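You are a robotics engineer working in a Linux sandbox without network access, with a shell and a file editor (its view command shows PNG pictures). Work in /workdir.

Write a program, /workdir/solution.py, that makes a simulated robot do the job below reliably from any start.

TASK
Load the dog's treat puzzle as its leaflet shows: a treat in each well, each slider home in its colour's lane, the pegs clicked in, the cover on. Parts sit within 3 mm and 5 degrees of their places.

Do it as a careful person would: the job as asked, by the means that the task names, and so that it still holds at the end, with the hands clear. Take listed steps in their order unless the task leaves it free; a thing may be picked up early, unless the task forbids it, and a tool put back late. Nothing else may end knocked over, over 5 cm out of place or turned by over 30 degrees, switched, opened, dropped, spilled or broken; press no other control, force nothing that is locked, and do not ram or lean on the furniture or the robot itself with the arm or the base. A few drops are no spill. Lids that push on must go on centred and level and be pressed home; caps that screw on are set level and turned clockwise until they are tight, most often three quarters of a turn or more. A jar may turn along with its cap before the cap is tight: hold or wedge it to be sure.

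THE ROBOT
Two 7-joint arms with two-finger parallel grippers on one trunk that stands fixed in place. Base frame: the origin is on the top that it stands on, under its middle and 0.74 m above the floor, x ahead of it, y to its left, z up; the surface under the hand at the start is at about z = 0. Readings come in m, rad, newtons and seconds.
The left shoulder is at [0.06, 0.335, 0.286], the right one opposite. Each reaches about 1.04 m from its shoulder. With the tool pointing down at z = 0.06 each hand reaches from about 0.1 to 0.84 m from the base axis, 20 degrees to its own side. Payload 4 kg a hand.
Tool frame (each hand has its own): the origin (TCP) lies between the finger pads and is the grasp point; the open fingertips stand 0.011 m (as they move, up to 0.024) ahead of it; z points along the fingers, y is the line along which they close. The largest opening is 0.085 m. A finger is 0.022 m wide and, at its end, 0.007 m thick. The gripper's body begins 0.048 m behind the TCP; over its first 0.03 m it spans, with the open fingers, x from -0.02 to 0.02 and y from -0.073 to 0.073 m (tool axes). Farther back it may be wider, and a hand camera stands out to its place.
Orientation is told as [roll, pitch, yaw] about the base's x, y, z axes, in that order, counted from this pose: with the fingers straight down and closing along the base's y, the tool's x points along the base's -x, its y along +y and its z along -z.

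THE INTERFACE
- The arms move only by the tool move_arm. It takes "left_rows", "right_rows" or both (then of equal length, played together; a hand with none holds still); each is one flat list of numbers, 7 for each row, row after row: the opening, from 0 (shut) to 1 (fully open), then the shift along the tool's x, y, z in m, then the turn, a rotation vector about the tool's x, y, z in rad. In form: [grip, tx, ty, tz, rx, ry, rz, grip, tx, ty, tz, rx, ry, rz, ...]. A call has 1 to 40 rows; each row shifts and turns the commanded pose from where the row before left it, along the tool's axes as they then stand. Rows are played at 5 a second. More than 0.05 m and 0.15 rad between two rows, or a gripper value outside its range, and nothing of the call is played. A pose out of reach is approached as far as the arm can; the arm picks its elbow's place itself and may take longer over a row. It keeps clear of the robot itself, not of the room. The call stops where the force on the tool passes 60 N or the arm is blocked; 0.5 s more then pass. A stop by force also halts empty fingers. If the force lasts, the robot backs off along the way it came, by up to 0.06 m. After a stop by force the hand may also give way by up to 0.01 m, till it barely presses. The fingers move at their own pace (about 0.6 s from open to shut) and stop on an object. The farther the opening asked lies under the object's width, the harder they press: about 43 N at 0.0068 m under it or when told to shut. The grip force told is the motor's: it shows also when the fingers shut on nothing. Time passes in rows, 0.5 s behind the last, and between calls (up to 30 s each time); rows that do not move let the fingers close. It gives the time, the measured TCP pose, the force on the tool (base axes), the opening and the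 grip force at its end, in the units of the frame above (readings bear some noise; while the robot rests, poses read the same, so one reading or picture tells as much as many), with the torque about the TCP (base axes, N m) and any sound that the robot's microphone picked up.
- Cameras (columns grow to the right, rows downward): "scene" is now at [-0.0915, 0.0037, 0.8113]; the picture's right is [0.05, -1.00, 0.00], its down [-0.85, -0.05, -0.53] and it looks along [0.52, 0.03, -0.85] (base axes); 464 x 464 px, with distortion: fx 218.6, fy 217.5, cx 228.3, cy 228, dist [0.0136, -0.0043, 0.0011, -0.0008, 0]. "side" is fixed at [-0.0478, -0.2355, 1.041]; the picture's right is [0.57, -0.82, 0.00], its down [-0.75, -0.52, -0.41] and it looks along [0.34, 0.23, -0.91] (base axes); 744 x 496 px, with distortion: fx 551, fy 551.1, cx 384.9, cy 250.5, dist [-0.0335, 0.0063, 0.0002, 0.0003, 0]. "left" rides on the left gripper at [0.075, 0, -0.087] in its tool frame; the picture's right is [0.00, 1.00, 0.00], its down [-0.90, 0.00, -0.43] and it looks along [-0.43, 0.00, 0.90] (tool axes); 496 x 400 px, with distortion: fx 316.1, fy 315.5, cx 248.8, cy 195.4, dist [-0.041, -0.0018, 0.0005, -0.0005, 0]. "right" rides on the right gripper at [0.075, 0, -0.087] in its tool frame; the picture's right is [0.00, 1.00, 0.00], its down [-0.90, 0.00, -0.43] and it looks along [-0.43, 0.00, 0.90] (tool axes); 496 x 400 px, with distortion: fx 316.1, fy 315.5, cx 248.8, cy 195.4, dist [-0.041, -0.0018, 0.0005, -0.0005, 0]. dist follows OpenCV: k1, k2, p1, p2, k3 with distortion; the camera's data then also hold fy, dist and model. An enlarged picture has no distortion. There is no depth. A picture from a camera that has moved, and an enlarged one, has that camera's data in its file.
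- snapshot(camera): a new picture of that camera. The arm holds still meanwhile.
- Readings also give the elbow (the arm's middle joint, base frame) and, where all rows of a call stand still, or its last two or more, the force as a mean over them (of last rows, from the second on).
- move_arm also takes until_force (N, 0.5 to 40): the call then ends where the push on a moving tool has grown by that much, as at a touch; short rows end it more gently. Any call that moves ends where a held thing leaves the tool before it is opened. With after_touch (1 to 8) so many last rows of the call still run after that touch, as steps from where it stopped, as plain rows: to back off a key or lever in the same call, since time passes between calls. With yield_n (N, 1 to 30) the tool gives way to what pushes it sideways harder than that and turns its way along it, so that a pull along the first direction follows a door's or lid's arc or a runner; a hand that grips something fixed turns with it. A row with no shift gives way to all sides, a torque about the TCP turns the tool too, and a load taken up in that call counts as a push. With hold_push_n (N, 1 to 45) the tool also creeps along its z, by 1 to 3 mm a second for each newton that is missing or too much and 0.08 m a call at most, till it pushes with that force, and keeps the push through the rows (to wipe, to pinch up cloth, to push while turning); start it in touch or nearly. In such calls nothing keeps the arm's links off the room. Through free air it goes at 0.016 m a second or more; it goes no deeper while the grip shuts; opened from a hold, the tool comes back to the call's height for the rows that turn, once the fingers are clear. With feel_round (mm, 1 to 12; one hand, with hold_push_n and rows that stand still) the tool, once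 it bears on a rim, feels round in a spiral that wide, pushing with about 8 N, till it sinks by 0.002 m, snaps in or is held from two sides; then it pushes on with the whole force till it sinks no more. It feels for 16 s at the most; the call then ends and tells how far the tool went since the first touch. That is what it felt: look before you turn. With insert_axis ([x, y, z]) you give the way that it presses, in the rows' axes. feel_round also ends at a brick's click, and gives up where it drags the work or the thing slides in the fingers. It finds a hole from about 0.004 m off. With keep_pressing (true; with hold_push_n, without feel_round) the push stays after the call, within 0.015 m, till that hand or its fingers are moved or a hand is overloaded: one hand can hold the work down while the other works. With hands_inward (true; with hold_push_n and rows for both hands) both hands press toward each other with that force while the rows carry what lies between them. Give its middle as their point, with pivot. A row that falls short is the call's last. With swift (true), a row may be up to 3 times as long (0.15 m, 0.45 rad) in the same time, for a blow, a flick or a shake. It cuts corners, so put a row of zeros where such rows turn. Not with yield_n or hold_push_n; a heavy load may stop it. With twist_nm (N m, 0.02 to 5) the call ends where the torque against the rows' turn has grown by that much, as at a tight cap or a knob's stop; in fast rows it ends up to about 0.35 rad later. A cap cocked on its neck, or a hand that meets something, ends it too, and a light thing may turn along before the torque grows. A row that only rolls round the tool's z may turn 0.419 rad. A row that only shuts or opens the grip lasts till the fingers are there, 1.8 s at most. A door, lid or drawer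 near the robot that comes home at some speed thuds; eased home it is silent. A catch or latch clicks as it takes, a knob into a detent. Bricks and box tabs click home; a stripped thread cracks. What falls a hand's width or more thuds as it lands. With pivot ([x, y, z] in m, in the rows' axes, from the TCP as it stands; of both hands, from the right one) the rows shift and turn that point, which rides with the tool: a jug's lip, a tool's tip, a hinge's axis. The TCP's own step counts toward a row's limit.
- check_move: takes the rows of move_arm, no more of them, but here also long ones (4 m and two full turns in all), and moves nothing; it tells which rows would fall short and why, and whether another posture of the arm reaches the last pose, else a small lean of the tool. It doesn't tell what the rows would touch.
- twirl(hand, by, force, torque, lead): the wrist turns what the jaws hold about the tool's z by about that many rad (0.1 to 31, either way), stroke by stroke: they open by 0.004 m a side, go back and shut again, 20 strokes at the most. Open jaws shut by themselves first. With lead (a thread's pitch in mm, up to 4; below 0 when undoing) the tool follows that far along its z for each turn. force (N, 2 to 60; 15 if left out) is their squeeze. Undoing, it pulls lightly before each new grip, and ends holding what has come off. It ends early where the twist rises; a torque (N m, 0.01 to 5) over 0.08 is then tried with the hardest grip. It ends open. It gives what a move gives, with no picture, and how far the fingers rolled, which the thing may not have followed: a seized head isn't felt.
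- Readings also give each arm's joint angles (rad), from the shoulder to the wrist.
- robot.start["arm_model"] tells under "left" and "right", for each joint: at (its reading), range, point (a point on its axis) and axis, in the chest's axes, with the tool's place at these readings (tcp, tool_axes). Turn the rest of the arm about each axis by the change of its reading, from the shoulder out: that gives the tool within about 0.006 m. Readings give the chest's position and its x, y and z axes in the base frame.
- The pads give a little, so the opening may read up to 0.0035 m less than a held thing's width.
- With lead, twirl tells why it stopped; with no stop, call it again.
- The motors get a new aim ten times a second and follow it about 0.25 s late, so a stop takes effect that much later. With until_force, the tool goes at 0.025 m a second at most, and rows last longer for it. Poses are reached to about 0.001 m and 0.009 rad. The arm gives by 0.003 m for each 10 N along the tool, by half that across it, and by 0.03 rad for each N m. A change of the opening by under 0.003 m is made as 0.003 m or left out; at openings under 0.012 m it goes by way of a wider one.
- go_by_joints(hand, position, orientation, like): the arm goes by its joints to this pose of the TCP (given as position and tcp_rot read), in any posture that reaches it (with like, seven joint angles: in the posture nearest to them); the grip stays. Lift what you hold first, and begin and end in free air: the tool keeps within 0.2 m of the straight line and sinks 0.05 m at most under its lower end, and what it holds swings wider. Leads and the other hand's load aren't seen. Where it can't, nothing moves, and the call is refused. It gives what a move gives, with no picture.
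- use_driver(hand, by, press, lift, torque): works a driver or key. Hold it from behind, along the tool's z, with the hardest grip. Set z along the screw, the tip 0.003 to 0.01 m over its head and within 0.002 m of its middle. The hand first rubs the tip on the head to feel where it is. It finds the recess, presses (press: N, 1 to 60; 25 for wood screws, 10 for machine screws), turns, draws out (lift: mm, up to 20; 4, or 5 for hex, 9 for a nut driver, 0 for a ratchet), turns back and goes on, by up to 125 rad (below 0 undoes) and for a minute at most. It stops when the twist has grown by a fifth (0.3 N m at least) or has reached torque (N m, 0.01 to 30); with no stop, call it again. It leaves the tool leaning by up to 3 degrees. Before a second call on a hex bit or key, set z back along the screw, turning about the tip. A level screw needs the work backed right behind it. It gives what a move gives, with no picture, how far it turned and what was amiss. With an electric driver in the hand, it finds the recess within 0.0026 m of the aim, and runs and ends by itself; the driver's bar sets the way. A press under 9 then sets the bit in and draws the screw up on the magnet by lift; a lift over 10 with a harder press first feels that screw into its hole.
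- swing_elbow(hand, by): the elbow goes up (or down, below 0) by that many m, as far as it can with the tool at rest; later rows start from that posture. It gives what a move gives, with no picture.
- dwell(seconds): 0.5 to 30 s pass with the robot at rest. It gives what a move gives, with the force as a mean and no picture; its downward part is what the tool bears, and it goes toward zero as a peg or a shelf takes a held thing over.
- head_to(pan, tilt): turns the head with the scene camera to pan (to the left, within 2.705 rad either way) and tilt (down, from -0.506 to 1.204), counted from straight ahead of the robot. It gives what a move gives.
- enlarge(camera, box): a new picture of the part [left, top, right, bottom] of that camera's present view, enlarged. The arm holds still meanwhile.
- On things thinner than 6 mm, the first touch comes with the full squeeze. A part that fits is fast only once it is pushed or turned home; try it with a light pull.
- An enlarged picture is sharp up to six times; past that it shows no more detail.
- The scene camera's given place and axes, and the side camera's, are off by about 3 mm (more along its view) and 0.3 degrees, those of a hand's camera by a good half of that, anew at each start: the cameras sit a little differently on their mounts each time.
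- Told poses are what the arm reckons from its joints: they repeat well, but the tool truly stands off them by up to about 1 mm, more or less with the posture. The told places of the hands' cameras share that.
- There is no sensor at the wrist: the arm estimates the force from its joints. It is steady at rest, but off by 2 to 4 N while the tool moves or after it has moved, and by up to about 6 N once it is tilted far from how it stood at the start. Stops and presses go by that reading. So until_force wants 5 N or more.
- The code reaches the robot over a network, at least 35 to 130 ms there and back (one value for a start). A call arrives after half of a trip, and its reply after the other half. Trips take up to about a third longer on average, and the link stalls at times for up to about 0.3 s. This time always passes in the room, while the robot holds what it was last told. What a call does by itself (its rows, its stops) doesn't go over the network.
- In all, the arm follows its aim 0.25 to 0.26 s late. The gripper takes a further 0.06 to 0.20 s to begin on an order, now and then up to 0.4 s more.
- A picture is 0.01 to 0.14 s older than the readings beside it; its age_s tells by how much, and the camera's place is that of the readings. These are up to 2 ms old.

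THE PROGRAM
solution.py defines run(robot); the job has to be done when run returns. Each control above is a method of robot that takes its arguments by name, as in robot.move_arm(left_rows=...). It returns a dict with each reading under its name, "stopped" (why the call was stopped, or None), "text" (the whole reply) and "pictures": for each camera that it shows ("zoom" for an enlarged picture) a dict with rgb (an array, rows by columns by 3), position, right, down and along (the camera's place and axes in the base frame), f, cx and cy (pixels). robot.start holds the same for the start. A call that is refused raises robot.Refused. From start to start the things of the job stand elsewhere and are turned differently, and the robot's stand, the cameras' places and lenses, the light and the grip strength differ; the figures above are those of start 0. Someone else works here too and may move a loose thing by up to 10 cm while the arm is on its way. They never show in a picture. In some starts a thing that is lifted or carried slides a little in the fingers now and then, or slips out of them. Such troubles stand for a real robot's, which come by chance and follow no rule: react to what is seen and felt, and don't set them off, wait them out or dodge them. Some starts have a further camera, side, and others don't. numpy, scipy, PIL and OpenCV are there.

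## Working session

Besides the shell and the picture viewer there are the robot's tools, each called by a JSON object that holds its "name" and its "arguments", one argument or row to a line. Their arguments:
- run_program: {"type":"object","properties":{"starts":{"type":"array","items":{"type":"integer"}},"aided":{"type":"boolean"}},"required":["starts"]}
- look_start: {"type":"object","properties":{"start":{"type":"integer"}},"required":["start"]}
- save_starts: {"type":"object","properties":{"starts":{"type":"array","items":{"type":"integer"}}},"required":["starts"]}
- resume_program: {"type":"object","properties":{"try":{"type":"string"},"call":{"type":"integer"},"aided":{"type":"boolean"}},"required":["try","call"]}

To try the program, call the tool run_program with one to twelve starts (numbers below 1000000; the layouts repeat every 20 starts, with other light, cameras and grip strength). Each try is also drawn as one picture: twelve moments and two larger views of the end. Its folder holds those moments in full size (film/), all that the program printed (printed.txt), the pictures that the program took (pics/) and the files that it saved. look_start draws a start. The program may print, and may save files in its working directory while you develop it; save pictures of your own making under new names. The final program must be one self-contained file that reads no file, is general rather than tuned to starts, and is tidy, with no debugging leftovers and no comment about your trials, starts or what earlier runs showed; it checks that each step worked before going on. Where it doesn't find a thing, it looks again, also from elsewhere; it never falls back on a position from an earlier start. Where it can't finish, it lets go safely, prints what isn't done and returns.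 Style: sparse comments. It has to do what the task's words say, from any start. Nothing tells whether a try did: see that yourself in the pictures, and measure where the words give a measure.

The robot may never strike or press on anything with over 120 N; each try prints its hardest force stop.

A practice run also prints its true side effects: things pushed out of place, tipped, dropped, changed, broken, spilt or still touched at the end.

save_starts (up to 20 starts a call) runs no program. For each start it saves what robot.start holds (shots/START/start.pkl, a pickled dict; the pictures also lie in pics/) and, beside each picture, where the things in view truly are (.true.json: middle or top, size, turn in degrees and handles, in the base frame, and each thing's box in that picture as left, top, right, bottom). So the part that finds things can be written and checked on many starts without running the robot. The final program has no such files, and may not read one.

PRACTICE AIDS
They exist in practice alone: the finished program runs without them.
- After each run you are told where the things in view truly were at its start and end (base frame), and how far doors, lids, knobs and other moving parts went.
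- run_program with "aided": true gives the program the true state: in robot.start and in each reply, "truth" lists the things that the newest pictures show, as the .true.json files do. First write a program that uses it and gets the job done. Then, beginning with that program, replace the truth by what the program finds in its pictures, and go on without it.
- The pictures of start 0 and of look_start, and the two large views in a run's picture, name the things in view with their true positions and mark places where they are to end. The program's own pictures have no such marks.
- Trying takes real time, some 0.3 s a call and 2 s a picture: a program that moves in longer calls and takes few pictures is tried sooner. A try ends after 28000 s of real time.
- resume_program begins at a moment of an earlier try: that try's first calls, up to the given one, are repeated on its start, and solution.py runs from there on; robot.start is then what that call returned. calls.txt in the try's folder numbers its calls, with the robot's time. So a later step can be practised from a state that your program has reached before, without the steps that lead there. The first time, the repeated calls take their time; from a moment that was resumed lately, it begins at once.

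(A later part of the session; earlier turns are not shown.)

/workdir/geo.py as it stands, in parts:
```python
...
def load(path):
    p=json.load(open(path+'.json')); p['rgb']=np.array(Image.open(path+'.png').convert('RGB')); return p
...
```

```bash
cd /workdir && mkdir -p src && cat > src/a_core.py <<'E'
"""Loads the dog's treat puzzle: treats, sliders, pegs, cover. Lengths are in mm, angles in degrees."""
import copy
import itertools

import cv2
import numpy as np
from numpy.linalg import inv, norm
from scipy.ndimage import map_coordinates
from scipy.optimize import least_squares
from scipy.spatial.transform import Rotation


class Retry(Exception):
    """A step did not work; it may be tried again after a fresh look."""


# ---------------------------------------------------------------- frames

def frame(rotation=np.eye(3), origin=(0, 0, 0)):
    rotation, origin = np.asarray(rotation, float), np.asarray(origin, float)
    pose = np.zeros(np.broadcast_shapes(rotation.shape[:-2], origin.shape[:-1]) + (4, 4))
    pose[..., :3, :3], pose[..., :3, 3], pose[..., 3, 3] = rotation, origin, 1
    return pose


def shift(x=0, y=0, z=0):
    return frame(origin=np.stack(np.broadcast_arrays(x, y, z), -1))


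def turn(axis, degrees):
    angle = np.radians(degrees)
    i, j = {'x': (1, 2), 'y': (2, 0), 'z': (0, 1)}[axis]
    pose = frame(origin=np.zeros(np.shape(angle) + (3,)))
    pose[..., i, i] = pose[..., j, j] = np.cos(angle)
    pose[..., j, i], pose[..., i, j] = np.sin(angle), -np.sin(angle)
    return pose


def nudge(step):
    """The frame of a shift (mm) and a rotation vector (degrees)."""
    return frame(Rotation.from_rotvec(np.radians(step[3:6])).as_matrix(), step[:3])


def apply(pose, points):
    return points @ np.swapaxes(pose[..., :3, :3], -1, -2) + pose[..., None, :3, 3]


def origin(pose):
    return pose[..., :3, 3]


def tilt(pose):
    return np.degrees(np.arccos(np.clip(pose[..., 2, 2], -1, 1)))


def grid(*axes):
    return np.array(list(itertools.product(*axes)), float)


def ring(radius, z, count=48):
    angle = np.arange(count) * 2 * np.pi / count
    return np.c_[radius * np.cos(angle), radius * np.sin(angle), np.full(count, float(z))]


DOWN = np.diag([-1., 1., -1., 1.])
E
cat > src/c_arm.py <<'E'


# ---------------------------------------------------------------- arms

UPPER_ARM, FOREARM, HAND = 420.8, 314.4, 309.5
JOINT_LOW = np.array([-120, -120, -170, 10, -160, -110, -158])
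JOINT_HIGH = np.array([120, 120, 170, 142, 160, 110, 158])
FULL_OPENING = 85.


def fingertip(width):
    """How far the fingertips stand ahead of the TCP."""
    return np.sqrt(57 ** 2 - (width / 2 - 6) ** 2) - 32.7


class Arm:
    def __init__(self, robot, name):
        self.robot, self.name = robot, name
        self.side = 1 if name == 'left' else -1
        self.shoulder = 1000 * np.array(robot.start['chest position']) + [60, 330 * self.side, 0]
        self.signs = np.array([-self.side, 1, self.side, 1, self.side, 1, self.side])
        self.opening = FULL_OPENING
        self.mount = np.eye(4)
        self.read(robot.start)

    def read(self, reply):
        def get(key):
            return np.array(reply[f'{self.name}_{key}'])
        self.pose = frame(Rotation.from_euler('xyz', get('tcp_rot')).as_matrix(), 1000 * get('position')) @ DOWN
        self.joints = np.degrees(get('joint angles'))
        self.width, self.force = 1000 * get('width'), get('ft_force')
        return reply

    def forward(self, joints):
        """The elbow, the wrist and the tool's pose."""
        q = np.moveaxis(joints * self.signs, -1, 0)
        elbow = frame(origin=self.shoulder) @ turn('z', q[0]) @ turn('y', q[1]) @ shift(z=UPPER_ARM)
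        wrist = elbow @ turn('z', q[2]) @ turn('y', q[3]) @ shift(z=FOREARM)
        tool = wrist @ turn('z', q[4]) @ turn('y', q[5]) @ turn('z', q[6] + 180) @ shift(z=HAND)
        return origin(elbow), origin(wrist), tool

    def inverse(self, pose, near=None):
        """Joints with the elbow up that reach the pose; NaN where there are none."""
        x, y, z = np.moveaxis(origin(pose @ shift(z=-HAND)) - self.shoulder, -1, 0)
        reach = np.sqrt(x * x + y * y + z * z)
        bend = np.arccos(np.clip((reach ** 2 - UPPER_ARM ** 2 - FOREARM ** 2) / (2 * UPPER_ARM * FOREARM), -1, 1))
        lift = np.arccos(z / reach) - np.arctan2(FOREARM * np.sin(bend), UPPER_ARM + FOREARM * np.cos(bend))
        swing = np.arctan2(y, x)
        m = turn('y', -np.degrees(lift + bend)) @ turn('z', -np.degrees(swing)) @ pose
        first = np.degrees(np.stack([swing, lift, 0 * x, bend, np.arctan2(m[..., 1, 2], m[..., 0, 2]),
                                     np.arccos(np.clip(m[..., 2, 2], -1, 1)),
                                     np.arctan2(-m[..., 2, 1], m[..., 2, 0])], -1))
        both = np.stack([first, first * [1, 1, 1, 1, 1, -1, 1] + [0, 0, 0, 0, 180, 0, 180]]) * self.signs
        both = (both + 180) % 360 - 180
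        cost = norm(both - (self.joints if near is None else near), axis=-1) + np.abs(both[..., 4])
        cost[((both < JOINT_LOW) | (both > JOINT_HIGH)).any(-1)] = np.inf
        best = np.where((cost[0] <= cost[1])[..., None], both[0], both[1])
        return np.where(np.isfinite(cost.min(0))[..., None], best, np.nan)

    def swing(self, joints, pose):
        try:
            reply = self.read(self.robot.go_by_joints(
                hand=self.name, position=(origin(pose) / 1000).tolist(), like=np.radians(joints).tolist(),
                orientation=Rotation.from_matrix((pose @ DOWN)[:3, :3]).as_euler('xyz').tolist()))
        except self.robot.Refused as refusal:
            raise Retry(f'the {self.name} arm cannot go there: {refusal}')
        return reply

    def play(self, rows, **options):
        rows = [float(v) for row in rows for v in (self.opening / FULL_OPENING, *row)]
        return self.read(self.robot.move_arm(**{f'{self.name}_rows': rows}, **options))

    def line(self, goal, speed=80, **options):
        """A straight move at so many mm a second."""
        step = inv(self.pose) @ goal
        spin = Rotation.from_matrix(step[:3, :3]).as_rotvec()
        count = int(np.clip(np.ceil(max(norm(origin(step)) * 5 / speed, norm(spin) / 0.08)), 1, 38))
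        shifts = Rotation.from_rotvec(np.outer(np.arange(count), -spin / count)).apply(origin(step) / count / 1000)
        return self.play([(*s, *spin / count) for s in shifts], **options)

    def grip(self, opening):
        self.opening = float(np.clip(opening, 0, FULL_OPENING))
        self.play(np.zeros((3, 6)))
E
cat > dev_collect.py <<'E'

import pickle
def run(robot):
    L,R=Arm(robot,'left'),Arm(robot,'right'); LOG=[]
    def Y(x,y,z,d): return shift(x,y,z)@turn('z',d)@DOWN
    def go(A,T):
        q=A.inverse(T)
        if np.isnan(q).any(): print('noik',origin(T)); return False
        o=A.swing(q,T)
        if o['stopped'] or norm(origin(A.pose)-origin(T))>2 or abs(A.joints-q).max()>4: print('odd',o['stopped'],(origin(A.pose)-origin(T)).round(1),(A.joints-q).round())
        return True
    def shot(A,tag,at=None,size=0,**k):
        if at is None: o=robot.snapshot(camera=A.name)
        else:
            p=np.r_[at,1]; c=inv(A.pose@shift(75,0,-87)@turn('y',-25.5)@turn('z',90))@p; u=c[:2]/c[2]*316+[248,198]; h=size*316/c[2]
            u=np.clip(u,h,np.array([496,400])-h)
            o=robot.enlarge(camera=A.name,box=[int(u[0]-h),int(u[1]-h),int(u[0]-h)+int(2*h),int(u[1]-h)+int(2*h)])
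        LOG.append(dict(tag=tag,arm=A.name,pic=list(o['pictures'].values())[0],T=A.pose,qs=(L.joints,R.joints),w=A.width,**k))
    for A in (R,L):
        A.line(shift(-20,0,350-A.pose[2,3])@A.pose)
    for A in (R,L):
        q=A.inverse(Y(350,A.side*330,340,180)); q[6]=np.clip(A.joints[6],-137,137); A.swing(q,A.forward(q)[2])
    go(R,Y(330,-405,330,-90)); go(L,Y(330,345,330,90)); shot(L,'survey'); shot(R,'survey')
    go(R,Y(330,-155,330,-90)); shot(R,'survey'); go(R,Y(330,-405,330,-90))
    for y in (95,-125): go(L,Y(330,y,330,90)); shot(L,'survey')
    T=robot.start['truth']
    c=1000*np.array([t['centre'] for t in T if t['name']=='treat puzzle'][0])
    for A in (L,R):
        for d in (90,190,290): go(A,Y(c[0],c[1],190,d*A.side)); shot(A,'puzzle')
        for t in T:
            if t['size'][0]>0.1 or (t['centre'][1]>c[1]/1000)!=(A is L): continue
            p=1000*np.array(t['centre'])
            for dy in (-90,45):
                if go(A,Y(min(p[0],430),p[1]+dy*A.side,200,90*A.side)): shot(A,'part',p,60,truth=t)
        go(A,Y(330,375*A.side-30,330,90*A.side))
    print('fk',[(inv(A.forward(A.joints)[2])@A.pose)[:3,3].round(1) for A in (L,R)])
    pickle.dump(dict(log=LOG,truth=T,start={k:v for k,v in robot.start.items() if k!='pictures'}),open('log.pkl','wb'))
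E
cat src/a_core.py src/c_arm.py dev_collect.py > solution.py
python3 - <<'E'
import pickle,types
exec(open('solution.py').read())
for s in (0,1,5,9):
    r=types.SimpleNamespace(start=pickle.load(open(f'shots/{s}/start.pkl','rb')))
    for n in ('left','right'):
        A=Arm(r,n); e,w,T=A.forward(A.joints); d=inv(T)@A.pose
        q=A.inverse(A.pose); 
        print(n,origin(d).round(1),np.degrees(Rotation.from_matrix(d[:3,:3]).as_rotvec()).round(1),(e-1000*np.array(r.start[n+'_elbow'])).round(),q.round(),np.abs(A.forward(q)[2]-A.pose).max().round(3))
E
```

```text
left [ 6.6  0.4 -1.2] [0.  0.1 0. ] [ 4. -6. -0.] [nan nan nan nan nan nan nan] nan
right [ 8.8 -0.4 -3. ] [-0.  -0.1 -0. ] [ 5.  6. -1.] [ 24.  13.   0.  85.   0.  83. 156.] 0.0
left [ 8.9 -0.3 -3.9] [-0.   0.   0.2] [ 6. -6. -2.] [nan nan nan nan nan nan nan] nan
right [ 8.5 -0.8 -3. ] [-0.1  0.1 -0. ] [ 5.  6. -1.] [ 24.  16.   0.  95.   0.  69. 156.] 0.0
left [-11.4  -1.    5.3] [ 0.1  0.  -0. ] [-9. -5.  3.] [nan nan nan nan nan nan nan] nan
right [ 7.  -1.7 -3.2] [ 0.   0.  -0.1] [ 3.  7. -2.] [ 29.  20.   0.  89.  -0.  72. 151.] 0.0
left [-9.2 -0.1  4.6] [0. 0. 0.] [-7. -6.  2.] [nan nan nan nan nan nan nan] nan
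right [ 1.   1.5 -0.1] [ 0.  0. -0.] [-4.  3. -0.] [ 44.  17.   0.  77.   0.  86. 136.] 0.0
```

{"name": "run_program", "arguments": {
  "starts": [40,41,42,43,44,45,46,49,50,51,54,55],
  "aided": true
}}

```text
start 40: the program ran to its end; ended at 107 s after 69 calls; force stops 0; side effects: none; picture: runs/007_start40/film.png
truly, at the start (base frame, m): treat puzzle middle [0.255, -0.007, 0.019], turned -173.0 degrees; round dog treat middle [0.165, 0.202, 0.011], turned 143.0 degrees; round dog treat middle [0.208, 0.397, 0.008], turned 21.0 degrees; round dog treat middle [0.367, 0.163, 0.013], turned 6.0 degrees; round dog treat middle [0.284, 0.385, 0.018], turned 30.0 degrees; red slider middle [0.278, -0.35, 0.025], turned 2.0 degrees; yellow slider middle [0.282, -0.239, 0.025], turned 84.0 degrees; blue slider middle [0.167, -0.283, 0.023], turned -4.0 degrees; round cover middle [0.407, -0.369, 0.031], turned 86.0 degrees; locking peg middle [0.251, 0.181, 0.021], turned 168.0 degrees; locking peg middle [0.292, 0.296, 0.021], turned -8.0 degrees; locking peg middle [0.413, 0.358, 0.019], turned 29.0 degrees; treat puzzle leaflet middle [0.554, 0.256, 0.133], turned -90.0 degrees; treat board middle [0.292, 0.282, 0.012], turned -85.0 degrees; oil lamp leaflet middle [0.569, -0.25, 0.133], turned -90.0 degrees; slider board middle [0.3, -0.251, 0.005], turned -96.0 degrees
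truly, at the end (base frame, m): treat puzzle middle [0.255, -0.007, 0.019], turned -173.0 degrees; round dog treat middle [0.165, 0.202, 0.011], turned 143.0 degrees; round dog treat middle [0.208, 0.397, 0.008], turned 21.0 degrees; round dog treat middle [0.367, 0.163, 0.013], turned 6.0 degrees; round dog treat middle [0.284, 0.385, 0.018], turned 30.0 degrees; red slider middle [0.278, -0.35, 0.025], turned 2.0 degrees; yellow slider middle [0.282, -0.239, 0.025], turned 84.0 degrees; blue slider middle [0.167, -0.283, 0.023], turned -4.0 degrees; round cover middle [0.407, -0.369, 0.031], turned 86.0 degrees; locking peg middle [0.251, 0.181, 0.021], turned 168.0 degrees; locking peg middle [0.292, 0.296, 0.021], turned -8.0 degrees; locking peg middle [0.413, 0.358, 0.019], turned 29.0 degrees; treat board middle [0.292, 0.282, 0.012], turned -85.0 degrees; treat puzzle leaflet middle [0.554, 0.256, 0.133], turned -90.0 degrees; slider board middle [0.3, -0.251, 0.005], turned -96.0 degrees; oil lamp leaflet middle [0.569, -0.25, 0.133], turned -90.0 degrees
odd None [-0.5  0.2  0.1] [ 8. -0.  8.  0.  1. -0. -1.]
noik [255.  -7. 190.]
odd None [-0.1  0.1  0.2] [-8.  0. -8. -0.  0.  0.  0.]
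odd None [-0.6  0.4  0.3] [ 5. -0.  5.  0.  0. -0.  0.]
odd None [-0.3  0.1  0.2] [22. -1. 22.  1.  0.  0.  0.]
odd None [-0.2 -0.1 -0.1] [-4.  0. -5. -0.  1. -0. -1.]
odd None [ 0.2  0.1 -0.2] [ 5. -0.  5.  0.  1. -0. -0.]
odd None [ 0.1 -0.6 -0.2] [ 5. -0.  5.  0.  0. -0.  0.]
noik [255.  -7. 190.]
odd None [ 0.7  0.1 -0.2] [ 4. -0.  5.  0.  0. -0.  0.]
odd None [-0.4 -0.7  0.1] [10. -0. 10.  0.  1. -0. -0.]
odd None [-0.7  0.2 -0.2] [-4.  0. -5. -0.  1. -0. -1.]
odd None [-0.1 -0.3 -0.2] [ 7. -0.  7.  0.  1. -0. -0.]
noik [ 167. -328.  200.]
fk [array([ 2. , -0.4, -0. ]), array([0.7, 0.4, 0.1])]

start 41: the program ran to its end; ended at 108 s after 71 calls; force stops 0; side effects: none; picture: runs/007_start41/film.png
truly, at the start (base frame, m): treat puzzle middle [0.302, -0.048, 0.019], turned 33.0 degrees; round dog treat middle [0.302, 0.156, 0.018], turned -12.0 degrees; round dog treat middle [0.479, 0.183, 0.011], turned -12.0 degrees; round dog treat middle [0.212, 0.164, 0.008], turned 13.0 degrees; round dog treat middle [0.451, 0.33, 0.018], turned -37.0 degrees; red slider middle [0.408, -0.412, 0.025], turned 58.0 degrees; yellow slider middle [0.214, -0.443, 0.021], turned -2.0 degrees; blue slider middle [0.232, -0.315, 0.025], turned 102.0 degrees; round cover middle [0.33, -0.314, 0.035], turned -57.0 degrees; locking peg middle [0.383, 0.351, 0.011], turned 103.0 degrees; locking peg middle [0.332, 0.213, 0.021], turned -170.0 degrees; locking peg middle [0.437, 0.19, 0.021], turned -28.0 degrees; treat puzzle leaflet middle [0.616, 0.183, 0.133], turned -89.0 degrees; treat board middle [0.345, 0.225, 0.012], turned -90.0 degrees; oil lamp leaflet middle [0.619, -0.3, 0.133], turned -90.0 degrees; slider board middle [0.335,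 -0.348, 0.005], turned -79.0 degrees
truly, at the end (base frame, m): treat puzzle middle [0.302, -0.048, 0.019], turned 33.0 degrees; round dog treat middle [0.302, 0.156, 0.018], turned -12.0 degrees; round dog treat middle [0.479, 0.183, 0.011], turned -12.0 degrees; round dog treat middle [0.212, 0.164, 0.008], turned 13.0 degrees; round dog treat middle [0.451, 0.33, 0.018], turned -37.0 degrees; red slider middle [0.408, -0.412, 0.025], turned 58.0 degrees; yellow slider middle [0.214, -0.443, 0.021], turned -2.0 degrees; blue slider middle [0.232, -0.315, 0.025], turned 102.0 degrees; round cover middle [0.33, -0.314, 0.035], turned -57.0 degrees; locking peg middle [0.383, 0.351, 0.011], turned 103.0 degrees; locking peg middle [0.332, 0.213, 0.021], turned -170.0 degrees; locking peg middle [0.437, 0.19, 0.021], turned -28.0 degrees; slider board middle [0.335, -0.348, 0.005], turned -79.0 degrees; treat board middle [0.345, 0.225, 0.012], turned -90.0 degrees; oil lamp leaflet middle [0.619, -0.3, 0.133], turned -90.0 degrees; treat puzzle leaflet middle [0.616, 0.183, 0.133], turned -89.0 degrees
odd None [-0.3  0.1 -0.1] [ 4. -0.  4.  0.  0.  0. -0.]
odd None [-0.2 -0.4 -0.4] [ 6. -0.  6.  0.  0.  0. -0.]
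noik [302. -48. 190.]
odd None [-0.5  0.6  0.3] [ 4. -0.  5.  0. -1. -0.  1.]
noik [302. -48. 190.]
odd None [-0.3  0.1  0. ] [ 4. -0.  5.  0.  0.  0. -0.]
odd None [-0.2 -0.2 -0.4] [ 7. -0.  8.  0. -1. -0.  1.]
fk [array([1.8, 0.1, 0.2]), array([1.4, 0.8, 0.2])]

start 42: the program ran to its end; ended at 130 s after 72 calls; force stops 0; side effects: none; picture: runs/007_start42/film.png
truly, at the start (base frame, m): treat puzzle middle [0.315, -0.15, 0.019], turned -90.0 degrees; round dog treat middle [0.366, 0.128, 0.018], turned -152.0 degrees; round dog treat middle [0.228, 0.196, 0.018], turned 75.0 degrees; round dog treat middle [0.166, 0.074, 0.018], turned 37.0 degrees; round dog treat middle [0.349, 0.217, 0.018], turned 108.0 degrees; red slider middle [0.383, -0.526, 0.025], turned 39.0 degrees; yellow slider middle [0.303, -0.355, 0.025], turned -76.0 degrees; blue slider middle [0.22, -0.503, 0.025], turned -64.0 degrees; round cover middle [0.361, -0.443, 0.035], turned -111.0 degrees; locking peg middle [0.331, 0.08, 0.021], turned 100.0 degrees; locking peg middle [0.245, 0.057, 0.021], turned 52.0 degrees; locking peg middle [0.183, 0.025, 0.019], turned -37.0 degrees; oil lamp leaflet middle [0.569, -0.4, 0.133], turned -90.0 degrees; treat puzzle leaflet middle [0.541, 0.138, 0.133], turned -95.0 degrees; slider board middle [0.294, -0.461, 0.005], turned -79.0 degrees; treat board middle [0.255, 0.162, 0.012], turned -76.0 degrees
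truly, at the end (base frame, m): treat puzzle middle [0.315, -0.15, 0.019], turned -90.0 degrees; round dog treat middle [0.366, 0.128, 0.018], turned -152.0 degrees; round dog treat middle [0.228, 0.196, 0.018], turned 75.0 degrees; round dog treat middle [0.166, 0.074, 0.018], turned 37.0 degrees; round dog treat middle [0.349, 0.217, 0.018], turned 108.0 degrees; red slider middle [0.383, -0.526, 0.025], turned 39.0 degrees; yellow slider middle [0.303, -0.355, 0.025], turned -76.0 degrees; blue slider middle [0.22, -0.503, 0.025], turned -64.0 degrees; round cover middle [0.361, -0.443, 0.035], turned -111.0 degrees; locking peg middle [0.331, 0.08, 0.021], turned 100.0 degrees; locking peg middle [0.245, 0.057, 0.021], turned 52.0 degrees; locking peg middle [0.183, 0.025, 0.019], turned -37.0 degrees; slider board middle [0.294, -0.461, 0.005], turned -79.0 degrees; oil lamp leaflet middle [0.569, -0.4, 0.133], turned -90.0 degrees; treat board middle [0.255, 0.162, 0.012], turned -76.0 degrees; treat puzzle leaflet middle [0.541, 0.138, 0.133], turned -95.0 degrees
odd None [ 0.3  0.2 -0.2] [ 6. -0.  6.  0.  1. -0. -0.]
odd None [-0.2  0.3 -0.2] [ 5. -0.  5.  0.  0. -0. -0.]
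odd None [-0.2 -0.3 -0.1] [ 6. -0.  6.  0.  1. -0. -0.]
odd None [ 0.  -0.1 -0.1] [-6.  0. -6. -0.  1. -0. -1.]
noik [ 315. -150.  190.]
odd None [-0.6  0.4 -0.6] [-3.  0. -4. -0.  2. -0. -2.]
odd None [ 0.1  0.  -0.1] [-8.  0. -7. -0.  0. -0.  0.]
odd None [ 0.  -0.3  0.1] [ 7. -0.  8.  0. -0. -0.  1.]
odd None [-0.5 -0.3 -0.2] [ 8. -0.  9.  0. -1.  0.  2.]
odd None [ 0.   0.1 -0.5] [-4.  0. -5. -0.  1. -0. -1.]
odd None [-0.1  0.1  0.1] [-6.  0. -5. -0. -0. -0.  1.]
fk [array([ 0.5, -0.7, -0. ]), array([ 2.1, -0.8, -0. ])]

start 43: the program ran to its end; ended at 134 s after 72 calls; force stops 0; side effects: none; picture: runs/007_start43/film.png
truly, at the start (base frame, m): treat puzzle middle [0.318, 0.046, 0.019], turned 174.0 degrees; round dog treat middle [0.33, 0.416, 0.018], turned 12.0 degrees; round dog treat middle [0.21, 0.216, 0.013], turned 92.0 degrees; round dog treat middle [0.408, 0.202, 0.008], turned -75.0 degrees; round dog treat middle [0.247, 0.324, 0.018], turned -5.0 degrees; red slider middle [0.224, -0.254, 0.025], turned 86.0 degrees; yellow slider middle [0.359, -0.353, 0.023], turned 81.0 degrees; blue slider middle [0.458, -0.293, 0.021], turned 154.0 degrees; round cover middle [0.324, -0.152, 0.035], turned 174.0 degrees; locking peg middle [0.204, 0.383, 0.011], turned 158.0 degrees; locking peg middle [0.371, 0.188, 0.011], turned 139.0 degrees; locking peg middle [0.48, 0.298, 0.013], turned 46.0 degrees; treat puzzle leaflet middle [0.617, 0.305, 0.133], turned -90.0 degrees; treat board middle [0.345, 0.325, 0.012], turned -90.0 degrees; oil lamp leaflet middle [0.619, -0.2, 0.133], turned -90.0 degrees; slider board middle [0.332, -0.229, 0.005], turned -102.0 degrees
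truly, at the end (base frame, m): treat puzzle middle [0.318, 0.046, 0.019], turned 174.0 degrees; round dog treat middle [0.33, 0.416, 0.018], turned 12.0 degrees; round dog treat middle [0.21, 0.216, 0.013], turned 92.0 degrees; round dog treat middle [0.408, 0.202, 0.008], turned -75.0 degrees; round dog treat middle [0.247, 0.324, 0.018], turned -5.0 degrees; red slider middle [0.224, -0.254, 0.025], turned 86.0 degrees; yellow slider middle [0.359, -0.353, 0.023], turned 81.0 degrees; blue slider middle [0.458, -0.293, 0.021], turned 154.0 degrees; round cover middle [0.324, -0.152, 0.035], turned 174.0 degrees; locking peg middle [0.204, 0.383, 0.011], turned 158.0 degrees; locking peg middle [0.371, 0.188, 0.011], turned 139.0 degrees; locking peg middle [0.48, 0.298, 0.013], turned 46.0 degrees; treat board middle [0.345, 0.325, 0.012], turned -90.0 degrees; slider board middle [0.332, -0.229, 0.005], turned -102.0 degrees; treat puzzle leaflet middle [0.617, 0.305, 0.133], turned -90.0 degrees; oil lamp leaflet middle [0.619, -0.2, 0.133], turned -90.0 degrees
odd None [-0.7 -0.2  0.1] [ 5. -0.  5.  0.  1. -0. -0.]
odd None [0.1 0.  0.3] [ 6. -0.  5. -0.  1.  0. -1.]
odd None [-0.3 -0.4 -0.1] [ 8. -0.  8.  0.  1. -0. -0.]
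odd None [-0.6 -0.5  0.3] [-4.  0. -5. -0.  1.  0. -1.]
odd None [-0.4 -0.6  0. ] [-15.   0. -15.  -0.   1.  -0.  -1.]
odd None [-0.5 -0.1  0.4] [-7. -0. -6. -0. -1. -0.  1.]
noik [318.  46. 190.]
odd None [-0.4 -0.3 -0.1] [-5.  0. -5. -0.  0. -0.  0.]
fk [array([ 1.4, -0.4, -0. ]), array([1.2, 0.9, 0. ])]

start 44: the program ran to its end; ended at 119 s after 65 calls; force stops 0; side effects: none; picture: runs/007_start44/film.png
truly, at the start (base frame, m): treat puzzle middle [0.272, 0.072, 0.019], turned 19.0 degrees; round dog treat middle [0.242, 0.37, 0.018], turned -84.0 degrees; round dog treat middle [0.188, 0.269, 0.018], turned -36.0 degrees; round dog treat middle [0.305, 0.446, 0.013], turned 11.0 degrees; round dog treat middle [0.304, 0.368, 0.018], turned -17.0 degrees; red slider middle [0.227, -0.284, 0.025], turned 164.0 degrees; yellow slider middle [0.323, -0.241, 0.025], turned 12.0 degrees; blue slider middle [0.233, -0.165, 0.025], turned -64.0 degrees; round cover middle [0.382, -0.098, 0.031], turned -16.0 degrees; locking peg middle [0.259, 0.232, 0.021], turned 165.0 degrees; locking peg middle [0.439, 0.349, 0.011], turned 19.0 degrees; treat puzzle leaflet middle [0.565, 0.303, 0.133], turned -88.0 degrees; treat board middle [0.295, 0.325, 0.012], turned -90.0 degrees; oil lamp leaflet middle [0.569, -0.2, 0.133], turned -90.0 degrees; slider board middle [0.308, -0.213, 0.005], turned -98.0 degrees
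truly, at the end (base frame, m): treat puzzle middle [0.272, 0.072, 0.019], turned 19.0 degrees; round dog treat middle [0.242, 0.37, 0.018], turned -84.0 degrees; round dog treat middle [0.188, 0.269, 0.018], turned -36.0 degrees; round dog treat middle [0.305, 0.446, 0.013], turned 11.0 degrees; round dog treat middle [0.304, 0.368, 0.018], turned -17.0 degrees; red slider middle [0.227, -0.284, 0.025], turned 164.0 degrees; yellow slider middle [0.323, -0.241, 0.025], turned 12.0 degrees; blue slider middle [0.233, -0.165, 0.025], turned -64.0 degrees; round cover middle [0.382, -0.098, 0.031], turned -16.0 degrees; locking peg middle [0.259, 0.232, 0.021], turned 165.0 degrees; locking peg middle [0.439, 0.349, 0.011], turned 19.0 degrees; treat board middle [0.295, 0.325, 0.012], turned -90.0 degrees; treat puzzle leaflet middle [0.565, 0.303, 0.133], turned -88.0 degrees; slider board middle [0.308, -0.213, 0.005], turned -98.0 degrees; oil lamp leaflet middle [0.569, -0.2, 0.133], turned -90.0 degrees
odd None [-0.4 -0.4  0.3] [ 4. -0.  5.  0.  0.  0.  0.]
odd None [ 0.   0.7 -0.2] [-4.  0. -4. -0.  0.  0. -0.]
odd None [-0.2 -0.4  0.1] [ 6. -0.  6.  0.  0.  0. -0.]
noik [272.  72. 190.]
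odd None [-0.1  0.   0.5] [-6.  0. -5. -0. -1.  0.  1.]
noik [188. 314. 200.]
odd None [ 0.  -0.1  0.4] [16. -0. 17.  0.  0.  0.  0.]
odd None [-0.2 -0.4 -0.1] [-18.   0. -17.  -1.   0.   0.  -0.]
odd None [-0.2 -0.5  0. ] [-6.  0. -6. -0.  1. -0. -0.]
noik [272.  72. 190.]
odd None [-0.5  0.2  0.6] [ 6. -0.  6.  0. -1. -0.  1.]
odd None [-0.5  0.2 -0.2] [-5.  0. -5. -0.  1.  0. -1.]
fk [array([1.6, 0.8, 0.2]), array([1.2, 0.4, 0.6])]

start 45: the program ran to its end; ended at 116 s after 71 calls; force stops 0; side effects: none; picture: runs/007_start45/film.png
truly, at the start (base frame, m): treat puzzle middle [0.309, -0.004, 0.019], turned 15.0 degrees; round dog treat middle [0.456, 0.382, 0.018], turned -145.0 degrees; round dog treat middle [0.32, 0.255, 0.018], turned 112.0 degrees; round dog treat middle [0.456, 0.267, 0.018], turned -17.0 degrees; round dog treat middle [0.341, 0.359, 0.018], turned 66.0 degrees; red slider middle [0.311, -0.231, 0.025], turned 158.0 degrees; yellow slider middle [0.208, -0.344, 0.022], turned -32.0 degrees; blue slider middle [0.364, -0.398, 0.022], turned 104.0 degrees; round cover middle [0.208, -0.268, 0.03], turned -74.0 degrees; locking peg middle [0.288, 0.389, 0.021], turned 178.0 degrees; locking peg middle [0.454, 0.317, 0.021], turned -16.0 degrees; locking peg middle [0.281, 0.311, 0.021], turned 179.0 degrees; treat puzzle leaflet middle [0.595, 0.216, 0.133], turned -89.0 degrees; treat board middle [0.357, 0.275, 0.012], turned -91.0 degrees; oil lamp leaflet middle [0.619, -0.25, 0.133], turned -90.0 degrees; slider board middle [0.345, -0.275, 0.005], turned -90.0 degrees
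truly, at the end (base frame, m): treat puzzle middle [0.309, -0.004, 0.019], turned 15.0 degrees; round dog treat middle [0.456, 0.382, 0.018], turned -145.0 degrees; round dog treat middle [0.32, 0.255, 0.018], turned 112.0 degrees; round dog treat middle [0.456, 0.267, 0.018], turned -17.0 degrees; round dog treat middle [0.341, 0.359, 0.018], turned 66.0 degrees; red slider middle [0.311, -0.231, 0.025], turned 158.0 degrees; yellow slider middle [0.208, -0.344, 0.022], turned -32.0 degrees; blue slider middle [0.364, -0.398, 0.022], turned 104.0 degrees; round cover middle [0.208, -0.268, 0.03], turned -74.0 degrees; locking peg middle [0.288, 0.389, 0.021], turned 178.0 degrees; locking peg middle [0.454, 0.317, 0.021], turned -16.0 degrees; locking peg middle [0.281, 0.311, 0.021], turned 179.0 degrees; treat board middle [0.357, 0.275, 0.012], turned -91.0 degrees; slider board middle [0.345, -0.275, 0.005], turned -90.0 degrees; treat puzzle leaflet middle [0.595, 0.216, 0.133], turned -89.0 degrees; oil lamp leaflet middle [0.619, -0.25, 0.133], turned -90.0 degrees
noik [309.  -4. 190.]
odd None [-0.6  0.2  0.4] [ 7. -0.  8.  0. -0.  0.  1.]
odd None [ 0.1 -0.7  0.3] [-8.  0. -8. -0. -0.  0.  0.]
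odd None [0.1 0.4 0.2] [ 8. -0.  9.  0. -0.  0.  1.]
odd None [-0.4  0.1  0. ] [-7.  0. -7. -0.  0.  0.  0.]
noik [309.  -4. 190.]
odd None [-0.3 -0.2  0. ] [ 7. -0.  7.  0. -0. -0.  0.]
odd None [ 0.6 -0.1 -0.1] [-6.  0. -6. -0. -0.  0.  1.]
fk [array([1.6, 0.3, 0. ]), array([1. , 0.8, 0. ])]

start 46: the program ran to its end; ended at 108 s after 71 calls; force stops 0; side effects: none; picture: runs/007_start46/film.png
truly, at the start (base frame, m): treat puzzle middle [0.312, -0.032, 0.019], turned 177.0 degrees; round dog treat middle [0.435, 0.217, 0.018], turned -1.0 degrees; round dog treat middle [0.27, 0.278, 0.018], turned -153.0 degrees; round dog treat middle [0.32, 0.338, 0.012], turned -168.0 degrees; round dog treat middle [0.334, 0.217, 0.018], turned -37.0 degrees; red slider middle [0.229, -0.32, 0.025], turned -118.0 degrees; yellow slider middle [0.381, -0.311, 0.025], turned 41.0 degrees; blue slider middle [0.227, -0.232, 0.025], turned 1.0 degrees; round cover middle [0.311, -0.444, 0.031], turned -142.0 degrees; locking peg middle [0.419, 0.3, 0.021], turned 27.0 degrees; locking peg middle [0.349, 0.074, 0.011], turned -70.0 degrees; locking peg middle [0.499, 0.248, 0.011], turned 170.0 degrees; treat puzzle leaflet middle [0.609, 0.173, 0.133], turned -90.0 degrees; treat board middle [0.334, 0.216, 0.012], turned -92.0 degrees; oil lamp leaflet middle [0.619, -0.3, 0.133], turned -90.0 degrees; slider board middle [0.267, -0.311, 0.005], turned -99.0 degrees
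truly, at the end (base frame, m): treat puzzle middle [0.312, -0.032, 0.019], turned 177.0 degrees; round dog treat middle [0.435, 0.217, 0.018], turned -1.0 degrees; round dog treat middle [0.27, 0.278, 0.018], turned -153.0 degrees; round dog treat middle [0.32, 0.338, 0.012], turned -168.0 degrees; round dog treat middle [0.334, 0.217, 0.018], turned -37.0 degrees; red slider middle [0.229, -0.32, 0.025], turned -118.0 degrees; yellow slider middle [0.381, -0.311, 0.025], turned 41.0 degrees; blue slider middle [0.227, -0.232, 0.025], turned 1.0 degrees; round cover middle [0.311, -0.444, 0.031], turned -142.0 degrees; locking peg middle [0.419, 0.3, 0.021], turned 27.0 degrees; locking peg middle [0.349, 0.074, 0.011], turned -70.0 degrees; locking peg middle [0.499, 0.248, 0.011], turned 170.0 degrees; slider board middle [0.267, -0.311, 0.005], turned -99.0 degrees; treat board middle [0.334, 0.216, 0.012], turned -92.0 degrees; oil lamp leaflet middle [0.619, -0.3, 0.133], turned -90.0 degrees; treat puzzle leaflet middle [0.609, 0.173, 0.133], turned -90.0 degrees
odd None [-0.5 -0.5  0.2] [ 8. -0.  8.  0.  1.  0. -0.]
noik [312. -32. 190.]
odd None [-0.1 -0.2  0.1] [-5.  0. -5. -0.  1.  0. -1.]
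odd None [-0.2  0.4  0.1] [ 7. -0.  8.  0. -0. -0.  1.]
odd None [0.1 0.5 0.1] [ 4. -0.  5.  0. -1. -0.  1.]
noik [312. -32. 190.]
odd None [-0.3 -0.3  0. ] [-13.   0. -13.  -0.   0.   0.  -0.]
odd None [ 0.1 -0.2  0.3] [ 5. -0.  5. -0. -0.  0.  1.]
odd None [-0.2  0.2 -0.2] [-7.  0. -6. -0. -0. -0.  1.]
fk [array([ 1.9, -0.6,  0. ]), array([ 1.5, -1.1,  0.4])]

start 49: the program ran to its end; ended at 131 s after 70 calls; force stops 0; side effects: none; picture: runs/007_start49/film.png
truly, at the start (base frame, m): treat puzzle middle [0.314, 0.052, 0.019], turned -171.0 degrees; round dog treat middle [0.436, 0.426, 0.018], turned -94.0 degrees; round dog treat middle [0.331, 0.36, 0.018], turned -174.0 degrees; round dog treat middle [0.334, 0.434, 0.018], turned -61.0 degrees; round dog treat middle [0.402, 0.211, 0.013], turned -85.0 degrees; red slider middle [0.247, -0.227, 0.025], turned -42.0 degrees; yellow slider middle [0.255, -0.34, 0.022], turned -13.0 degrees; blue slider middle [0.443, -0.239, 0.024], turned -98.0 degrees; round cover middle [0.464, -0.159, 0.031], turned -111.0 degrees; locking peg middle [0.325, 0.272, 0.021], turned 8.0 degrees; locking peg middle [0.268, 0.27, 0.021], turned 92.0 degrees; locking peg middle [0.118, 0.42, 0.011], turned 169.0 degrees; treat puzzle leaflet middle [0.581, 0.315, 0.133], turned -90.0 degrees; slider board middle [0.319, -0.227, 0.005], turned -98.0 degrees; oil lamp leaflet middle [0.619, -0.2, 0.133], turned -90.0 degrees; treat board middle [0.336, 0.339, 0.012], turned -96.0 degrees
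truly, at the end (base frame, m): treat puzzle middle [0.314, 0.052, 0.019], turned -171.0 degrees; round dog treat middle [0.436, 0.426, 0.018], turned -94.0 degrees; round dog treat middle [0.331, 0.36, 0.018], turned -174.0 degrees; round dog treat middle [0.334, 0.434, 0.018], turned -61.0 degrees; round dog treat middle [0.402, 0.211, 0.013], turned -85.0 degrees; red slider middle [0.247, -0.227, 0.025], turned -42.0 degrees; yellow slider middle [0.255, -0.34, 0.022], turned -13.0 degrees; blue slider middle [0.443, -0.239, 0.024], turned -98.0 degrees; round cover middle [0.464, -0.159, 0.031], turned -111.0 degrees; locking peg middle [0.325, 0.272, 0.021], turned 8.0 degrees; locking peg middle [0.268, 0.27, 0.021], turned 92.0 degrees; locking peg middle [0.118, 0.42, 0.011], turned 169.0 degrees; treat board middle [0.336, 0.339, 0.012], turned -96.0 degrees; treat puzzle leaflet middle [0.581, 0.315, 0.133], turned -90.0 degrees; slider board middle [0.319, -0.227, 0.005], turned -98.0 degrees; oil lamp leaflet middle [0.619, -0.2, 0.133], turned -90.0 degrees
odd None [0.1 0.3 0.2] [ 5. -0.  5.  0.  0.  0. -0.]
odd None [-0.6  0.2 -0.2] [ 6. -0.  6.  0.  1.  0. -0.]
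odd None [-0.3 -0.6 -0.1] [-6.  0. -6. -0.  1. -0. -1.]
odd None [-0.2  0.1  0.4] [-5. -0. -5.  0.  1. -0. -0.]
odd None [0.  0.2 0.2] [ 6. -0.  7.  0. -1. -0.  2.]
odd None [0.3 0.3 0.1] [ 7. -0.  8.  0. -1. -0.  1.]
odd None [-0.2  0.  -0.5] [-8.  0. -8. -0.  1. -0. -0.]
noik [118. 330. 200.]
noik [314.  52. 190.]
odd None [0.3 0.1 0.5] [ 4. -0.  4.  0.  1. -0. -0.]
fk [array([ 1.3,  0. , -0.4]), array([ 1.7,  0.5, -0. ])]

start 50: the program ran to its end; ended at 123 s after 72 calls; force stops 0; side effects: none; picture: runs/007_start50/film.png
truly, at the start (base frame, m): treat puzzle middle [0.249, -0.142, 0.019], turned 28.0 degrees; round dog treat middle [0.407, 0.204, 0.018], turned -20.0 degrees; round dog treat middle [0.172, 0.189, 0.013], turned 26.0 degrees; round dog treat middle [0.215, 0.142, 0.018], turned -16.0 degrees; round dog treat middle [0.317, 0.062, 0.018], turned -28.0 degrees; red slider middle [0.219, -0.538, 0.025], turned -100.0 degrees; yellow slider middle [0.312, -0.344, 0.025], turned 88.0 degrees; blue slider middle [0.22, -0.398, 0.025], turned -24.0 degrees; round cover middle [0.33, -0.541, 0.035], turned 47.0 degrees; locking peg middle [0.275, 0.245, 0.021], turned 132.0 degrees; locking peg middle [0.321, 0.136, 0.021], turned 166.0 degrees; locking peg middle [0.441, 0.129, 0.011], turned -1.0 degrees; oil lamp leaflet middle [0.569, -0.4, 0.133], turned -90.0 degrees; treat puzzle leaflet middle [0.55, 0.108, 0.133], turned -90.0 degrees; treat board middle [0.301, 0.149, 0.012], turned -90.0 degrees; slider board middle [0.253, -0.456, 0.005], turned -82.0 degrees
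truly, at the end (base frame, m): treat puzzle middle [0.249, -0.142, 0.019], turned 28.0 degrees; round dog treat middle [0.407, 0.204, 0.018], turned -20.0 degrees; round dog treat middle [0.172, 0.189, 0.013], turned 26.0 degrees; round dog treat middle [0.215, 0.142, 0.018], turned -16.0 degrees; round dog treat middle [0.317, 0.062, 0.018], turned -28.0 degrees; red slider middle [0.219, -0.538, 0.025], turned -100.0 degrees; yellow slider middle [0.312, -0.344, 0.025], turned 88.0 degrees; blue slider middle [0.22, -0.398, 0.025], turned -24.0 degrees; round cover middle [0.33, -0.541, 0.035], turned 47.0 degrees; locking peg middle [0.275, 0.245, 0.021], turned 132.0 degrees; locking peg middle [0.321, 0.136, 0.021], turned 166.0 degrees; locking peg middle [0.441, 0.129, 0.011], turned -1.0 degrees; slider board middle [0.253, -0.456, 0.005], turned -82.0 degrees; oil lamp leaflet middle [0.569, -0.4, 0.133], turned -90.0 degrees; treat board middle [0.301, 0.149, 0.012], turned -90.0 degrees; treat puzzle leaflet middle [0.55, 0.108, 0.133], turned -90.0 degrees
odd None [ 0.  -0.2 -0.2] [-5.  0. -5. -0. -1. -0.  1.]
odd None [ 0.1  0.6 -0.1] [-6.  0. -6. -0. -0.  0.  0.]
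odd None [-0.2 -0.6  0. ] [ 5. -0.  6. -0.  0.  0. -0.]
noik [ 249. -142.  190.]
odd None [-0.5 -0.2 -0.1] [-9.  0. -9. -0.  0. -0. -0.]
odd stopped (left hand): the arm was blocked (upper arm on something outside); the commanded pose is now the measured one [  2.7 -25.4  -2.3] [ 2.  5. -3. -3. -1. -1. -4.]
odd None [-0.3 -0.1 -0.2] [-7.  0. -7. -0.  1.  0. -1.]
odd None [-0.1 -0.3  0.4] [-10.   0. -10.  -0.   1.  -0.  -0.]
fk [array([ 1. ,  0.4, -0.1]), array([ 1.5,  0.5, -0.2])]

start 51: the program ran to its end; ended at 120 s after 67 calls; force stops 0; side effects: none; picture: runs/007_start51/film.png
truly, at the start (base frame, m): treat puzzle middle [0.241, 0.062, 0.019], turned 6.0 degrees; round dog treat middle [0.242, 0.457, 0.013], turned 177.0 degrees; round dog treat middle [0.304, 0.419, 0.018], turned 66.0 degrees; round dog treat middle [0.195, 0.272, 0.018], turned 89.0 degrees; red slider middle [0.418, -0.33, 0.023], turned 29.0 degrees; yellow slider middle [0.393, -0.193, 0.025], turned 114.0 degrees; blue slider middle [0.227, -0.208, 0.025], turned 55.0 degrees; round cover middle [0.258, -0.332, 0.035], turned 111.0 degrees; locking peg middle [0.211, 0.329, 0.021], turned 171.0 degrees; locking peg middle [0.336, 0.226, 0.021], turned -125.0 degrees; locking peg middle [0.377, 0.286, 0.021], turned -67.0 degrees; oil lamp leaflet middle [0.569, -0.2, 0.133], turned -90.0 degrees; treat puzzle leaflet middle [0.545, 0.331, 0.133], turned -97.0 degrees; treat board middle [0.278, 0.33, 0.012], turned -94.0 degrees; slider board middle [0.295, -0.231, 0.005], turned -95.0 degrees
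truly, at the end (base frame, m): treat puzzle middle [0.241, 0.062, 0.019], turned 6.0 degrees; round dog treat middle [0.242, 0.457, 0.013], turned 177.0 degrees; round dog treat middle [0.304, 0.419, 0.018], turned 66.0 degrees; round dog treat middle [0.195, 0.272, 0.018], turned 89.0 degrees; red slider middle [0.418, -0.33, 0.023], turned 29.0 degrees; yellow slider middle [0.393, -0.193, 0.025], turned 114.0 degrees; blue slider middle [0.227, -0.208, 0.025], turned 55.0 degrees; round cover middle [0.258, -0.332, 0.035], turned 111.0 degrees; locking peg middle [0.211, 0.329, 0.021], turned 171.0 degrees; locking peg middle [0.336, 0.226, 0.021], turned -125.0 degrees; locking peg middle [0.377, 0.286, 0.021], turned -67.0 degrees; treat puzzle leaflet middle [0.545, 0.331, 0.133], turned -97.0 degrees; treat board middle [0.278, 0.33, 0.012], turned -94.0 degrees; slider board middle [0.295, -0.231, 0.005], turned -95.0 degrees; oil lamp leaflet middle [0.569, -0.2, 0.133], turned -90.0 degrees
odd None [-0.1 -0.2  0.6] [ 4. -0.  4.  0.  0. -0. -0.]
odd None [ 0.1 -0.1  0.5] [ 8. -0.  8.  0.  1. -0. -1.]
noik [241.  62. 190.]
odd None [-0.3  0.   0.2] [ 8. -0.  8.  0. -0.  0.  0.]
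odd None [-0.1 -0.4 -0.4] [-13.   0. -13.  -0.   0.  -0.  -0.]
noik [241.  62. 190.]
odd None [-0.5 -0.4  0. ] [ 4. -0.  5.  0.  0.  0.  0.]
odd None [ 0.3  0.5 -0.3] [ 6. -0.  6.  0.  0.  0. -0.]
fk [array([ 0.8, -0.7, -0.2]), array([1.1, 1.4, 0.6])]

start 54: the program ran to its end; ended at 118 s after 72 calls; force stops 0; side effects: none; picture: runs/007_start54/film.png
truly, at the start (base frame, m): treat puzzle middle [0.304, -0.143, 0.019], turned 92.0 degrees; round dog treat middle [0.223, 0.178, 0.018], turned 4.0 degrees; round dog treat middle [0.223, 0.128, 0.018], turned 172.0 degrees; round dog treat middle [0.244, 0.241, 0.008], turned 103.0 degrees; round dog treat middle [0.343, 0.043, 0.018], turned -68.0 degrees; red slider middle [0.336, -0.413, 0.025], turned -75.0 degrees; yellow slider middle [0.476, -0.492, 0.022], turned -179.0 degrees; blue slider middle [0.228, -0.475, 0.025], turned 5.0 degrees; round cover middle [0.455, -0.401, 0.031], turned -36.0 degrees; locking peg middle [0.363, 0.136, 0.021], turned 63.0 degrees; locking peg middle [0.43, 0.108, 0.021], turned -110.0 degrees; locking peg middle [0.465, 0.239, 0.011], turned 28.0 degrees; treat puzzle leaflet middle [0.595, 0.075, 0.133], turned -90.0 degrees; oil lamp leaflet middle [0.619, -0.4, 0.133], turned -90.0 degrees; treat board middle [0.337, 0.121, 0.012], turned -88.0 degrees; slider board middle [0.334, -0.473, 0.005], turned -76.0 degrees
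truly, at the end (base frame, m): treat puzzle middle [0.304, -0.143, 0.019], turned 92.0 degrees; round dog treat middle [0.223, 0.178, 0.018], turned 4.0 degrees; round dog treat middle [0.223, 0.128, 0.018], turned 172.0 degrees; round dog treat middle [0.244, 0.241, 0.008], turned 103.0 degrees; round dog treat middle [0.343, 0.043, 0.018], turned -68.0 degrees; red slider middle [0.336, -0.413, 0.025], turned -75.0 degrees; yellow slider middle [0.476, -0.492, 0.022], turned -179.0 degrees; blue slider middle [0.228, -0.475, 0.025], turned 5.0 degrees; round cover middle [0.455, -0.401, 0.031], turned -36.0 degrees; locking peg middle [0.363, 0.136, 0.021], turned 63.0 degrees; locking peg middle [0.43, 0.108, 0.021], turned -110.0 degrees; locking peg middle [0.465, 0.239, 0.011], turned 28.0 degrees; slider board middle [0.334, -0.473, 0.005], turned -76.0 degrees; oil lamp leaflet middle [0.619, -0.4, 0.133], turned -90.0 degrees; treat board middle [0.337, 0.121, 0.012], turned -88.0 degrees; treat puzzle leaflet middle [0.595, 0.075, 0.133], turned -90.0 degrees
odd None [0.  0.1 0. ] [ 8. -0.  7.  0.  0.  0. -0.]
odd None [-0.1 -0.3  0.1] [ 6. -0.  6.  0.  1. -0. -0.]
noik [ 304. -143.  190.]
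odd None [-0.4  0.1 -0.1] [ 5. -0.  5.  0.  1. -0. -0.]
odd None [ 0.   0.3 -0.4] [ 6. -0.  7.  0. -0.  0.  0.]
fk [array([ 1.3, -0.9, -0.1]), array([ 1.2, -0.3,  0.4])]

start 55: the program ran to its end; ended at 116 s after 71 calls; force stops 0; side effects: none; picture: runs/007_start55/film.png
truly, at the start (base frame, m): treat puzzle middle [0.315, -0.005, 0.019], turned -24.0 degrees; round dog treat middle [0.358, 0.295, 0.018], turned 120.0 degrees; round dog treat middle [0.449, 0.397, 0.013], turned 74.0 degrees; round dog treat middle [0.26, 0.186, 0.018], turned 122.0 degrees; round dog treat middle [0.353, 0.238, 0.018], turned 84.0 degrees; red slider middle [0.316, -0.3, 0.025], turned 23.0 degrees; yellow slider middle [0.215, -0.247, 0.022], turned -159.0 degrees; blue slider middle [0.463, -0.363, 0.023], turned 107.0 degrees; round cover middle [0.465, -0.243, 0.035], turned 56.0 degrees; locking peg middle [0.231, 0.376, 0.021], turned -93.0 degrees; locking peg middle [0.465, 0.252, 0.019], turned -21.0 degrees; locking peg middle [0.305, 0.379, 0.021], turned -17.0 degrees; treat puzzle leaflet middle [0.605, 0.231, 0.133], turned -92.0 degrees; oil lamp leaflet middle [0.619, -0.25, 0.133], turned -90.0 degrees; slider board middle [0.343, -0.28, 0.005], turned -98.0 degrees; treat board middle [0.339, 0.277, 0.012], turned -89.0 degrees
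truly, at the end (base frame, m): treat puzzle middle [0.315, -0.005, 0.019], turned -24.0 degrees; round dog treat middle [0.358, 0.295, 0.018], turned 120.0 degrees; round dog treat middle [0.449, 0.397, 0.013], turned 74.0 degrees; round dog treat middle [0.26, 0.186, 0.018], turned 122.0 degrees; round dog treat middle [0.353, 0.238, 0.018], turned 84.0 degrees; red slider middle [0.316, -0.3, 0.025], turned 23.0 degrees; yellow slider middle [0.215, -0.247, 0.022], turned -159.0 degrees; blue slider middle [0.463, -0.363, 0.023], turned 107.0 degrees; round cover middle [0.465, -0.243, 0.035], turned 56.0 degrees; locking peg middle [0.231, 0.376, 0.021], turned -93.0 degrees; locking peg middle [0.465, 0.252, 0.019], turned -21.0 degrees; locking peg middle [0.305, 0.379, 0.021], turned -17.0 degrees; treat board middle [0.339, 0.277, 0.012], turned -89.0 degrees; slider board middle [0.343, -0.28, 0.005], turned -98.0 degrees; treat puzzle leaflet middle [0.605, 0.231, 0.133], turned -92.0 degrees; oil lamp leaflet middle [0.619, -0.25, 0.133], turned -90.0 degrees
odd None [-0.5  0.6  0. ] [-6.  0. -6. -0.  0.  0. -0.]
odd None [-0.1 -0.6 -0.2] [ 6. -0.  6.  0.  0. -0. -0.]
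noik [315.  -5. 190.]
odd None [-0.1  0.5  0.5] [ 4. -0.  4.  0. -1. -0.  1.]
odd None [-0.4 -0.4  0.5] [-4.  0. -5. -0.  1.  0. -1.]
odd None [-0.2  0.6  0.3] [ 4. -0.  5.  0.  0. -0. -0.]
odd None [-0.2  0.9 -0.2] [13. -0. 14.  0. -1. -0.  1.]
odd None [-0.7 -0.6  0.5] [ 4. -0.  4.  0.  0. -0. -0.]
noik [315.  -5. 190.]
odd None [-0.1  0.1 -0.2] [ 8. -0.  8.  0. -0. -0.  0.]
odd None [-0.3  0.4 -0.2] [-19.   0. -18.  -0.  -1.  -0.   1.]
odd None [-0.5 -0.3  0.1] [ 8. -0.  8.  0.  0. -0. -0.]
fk [array([ 1.3, -1.2, -0.4]), array([ 1.1,  2.5, -0.3])]
```

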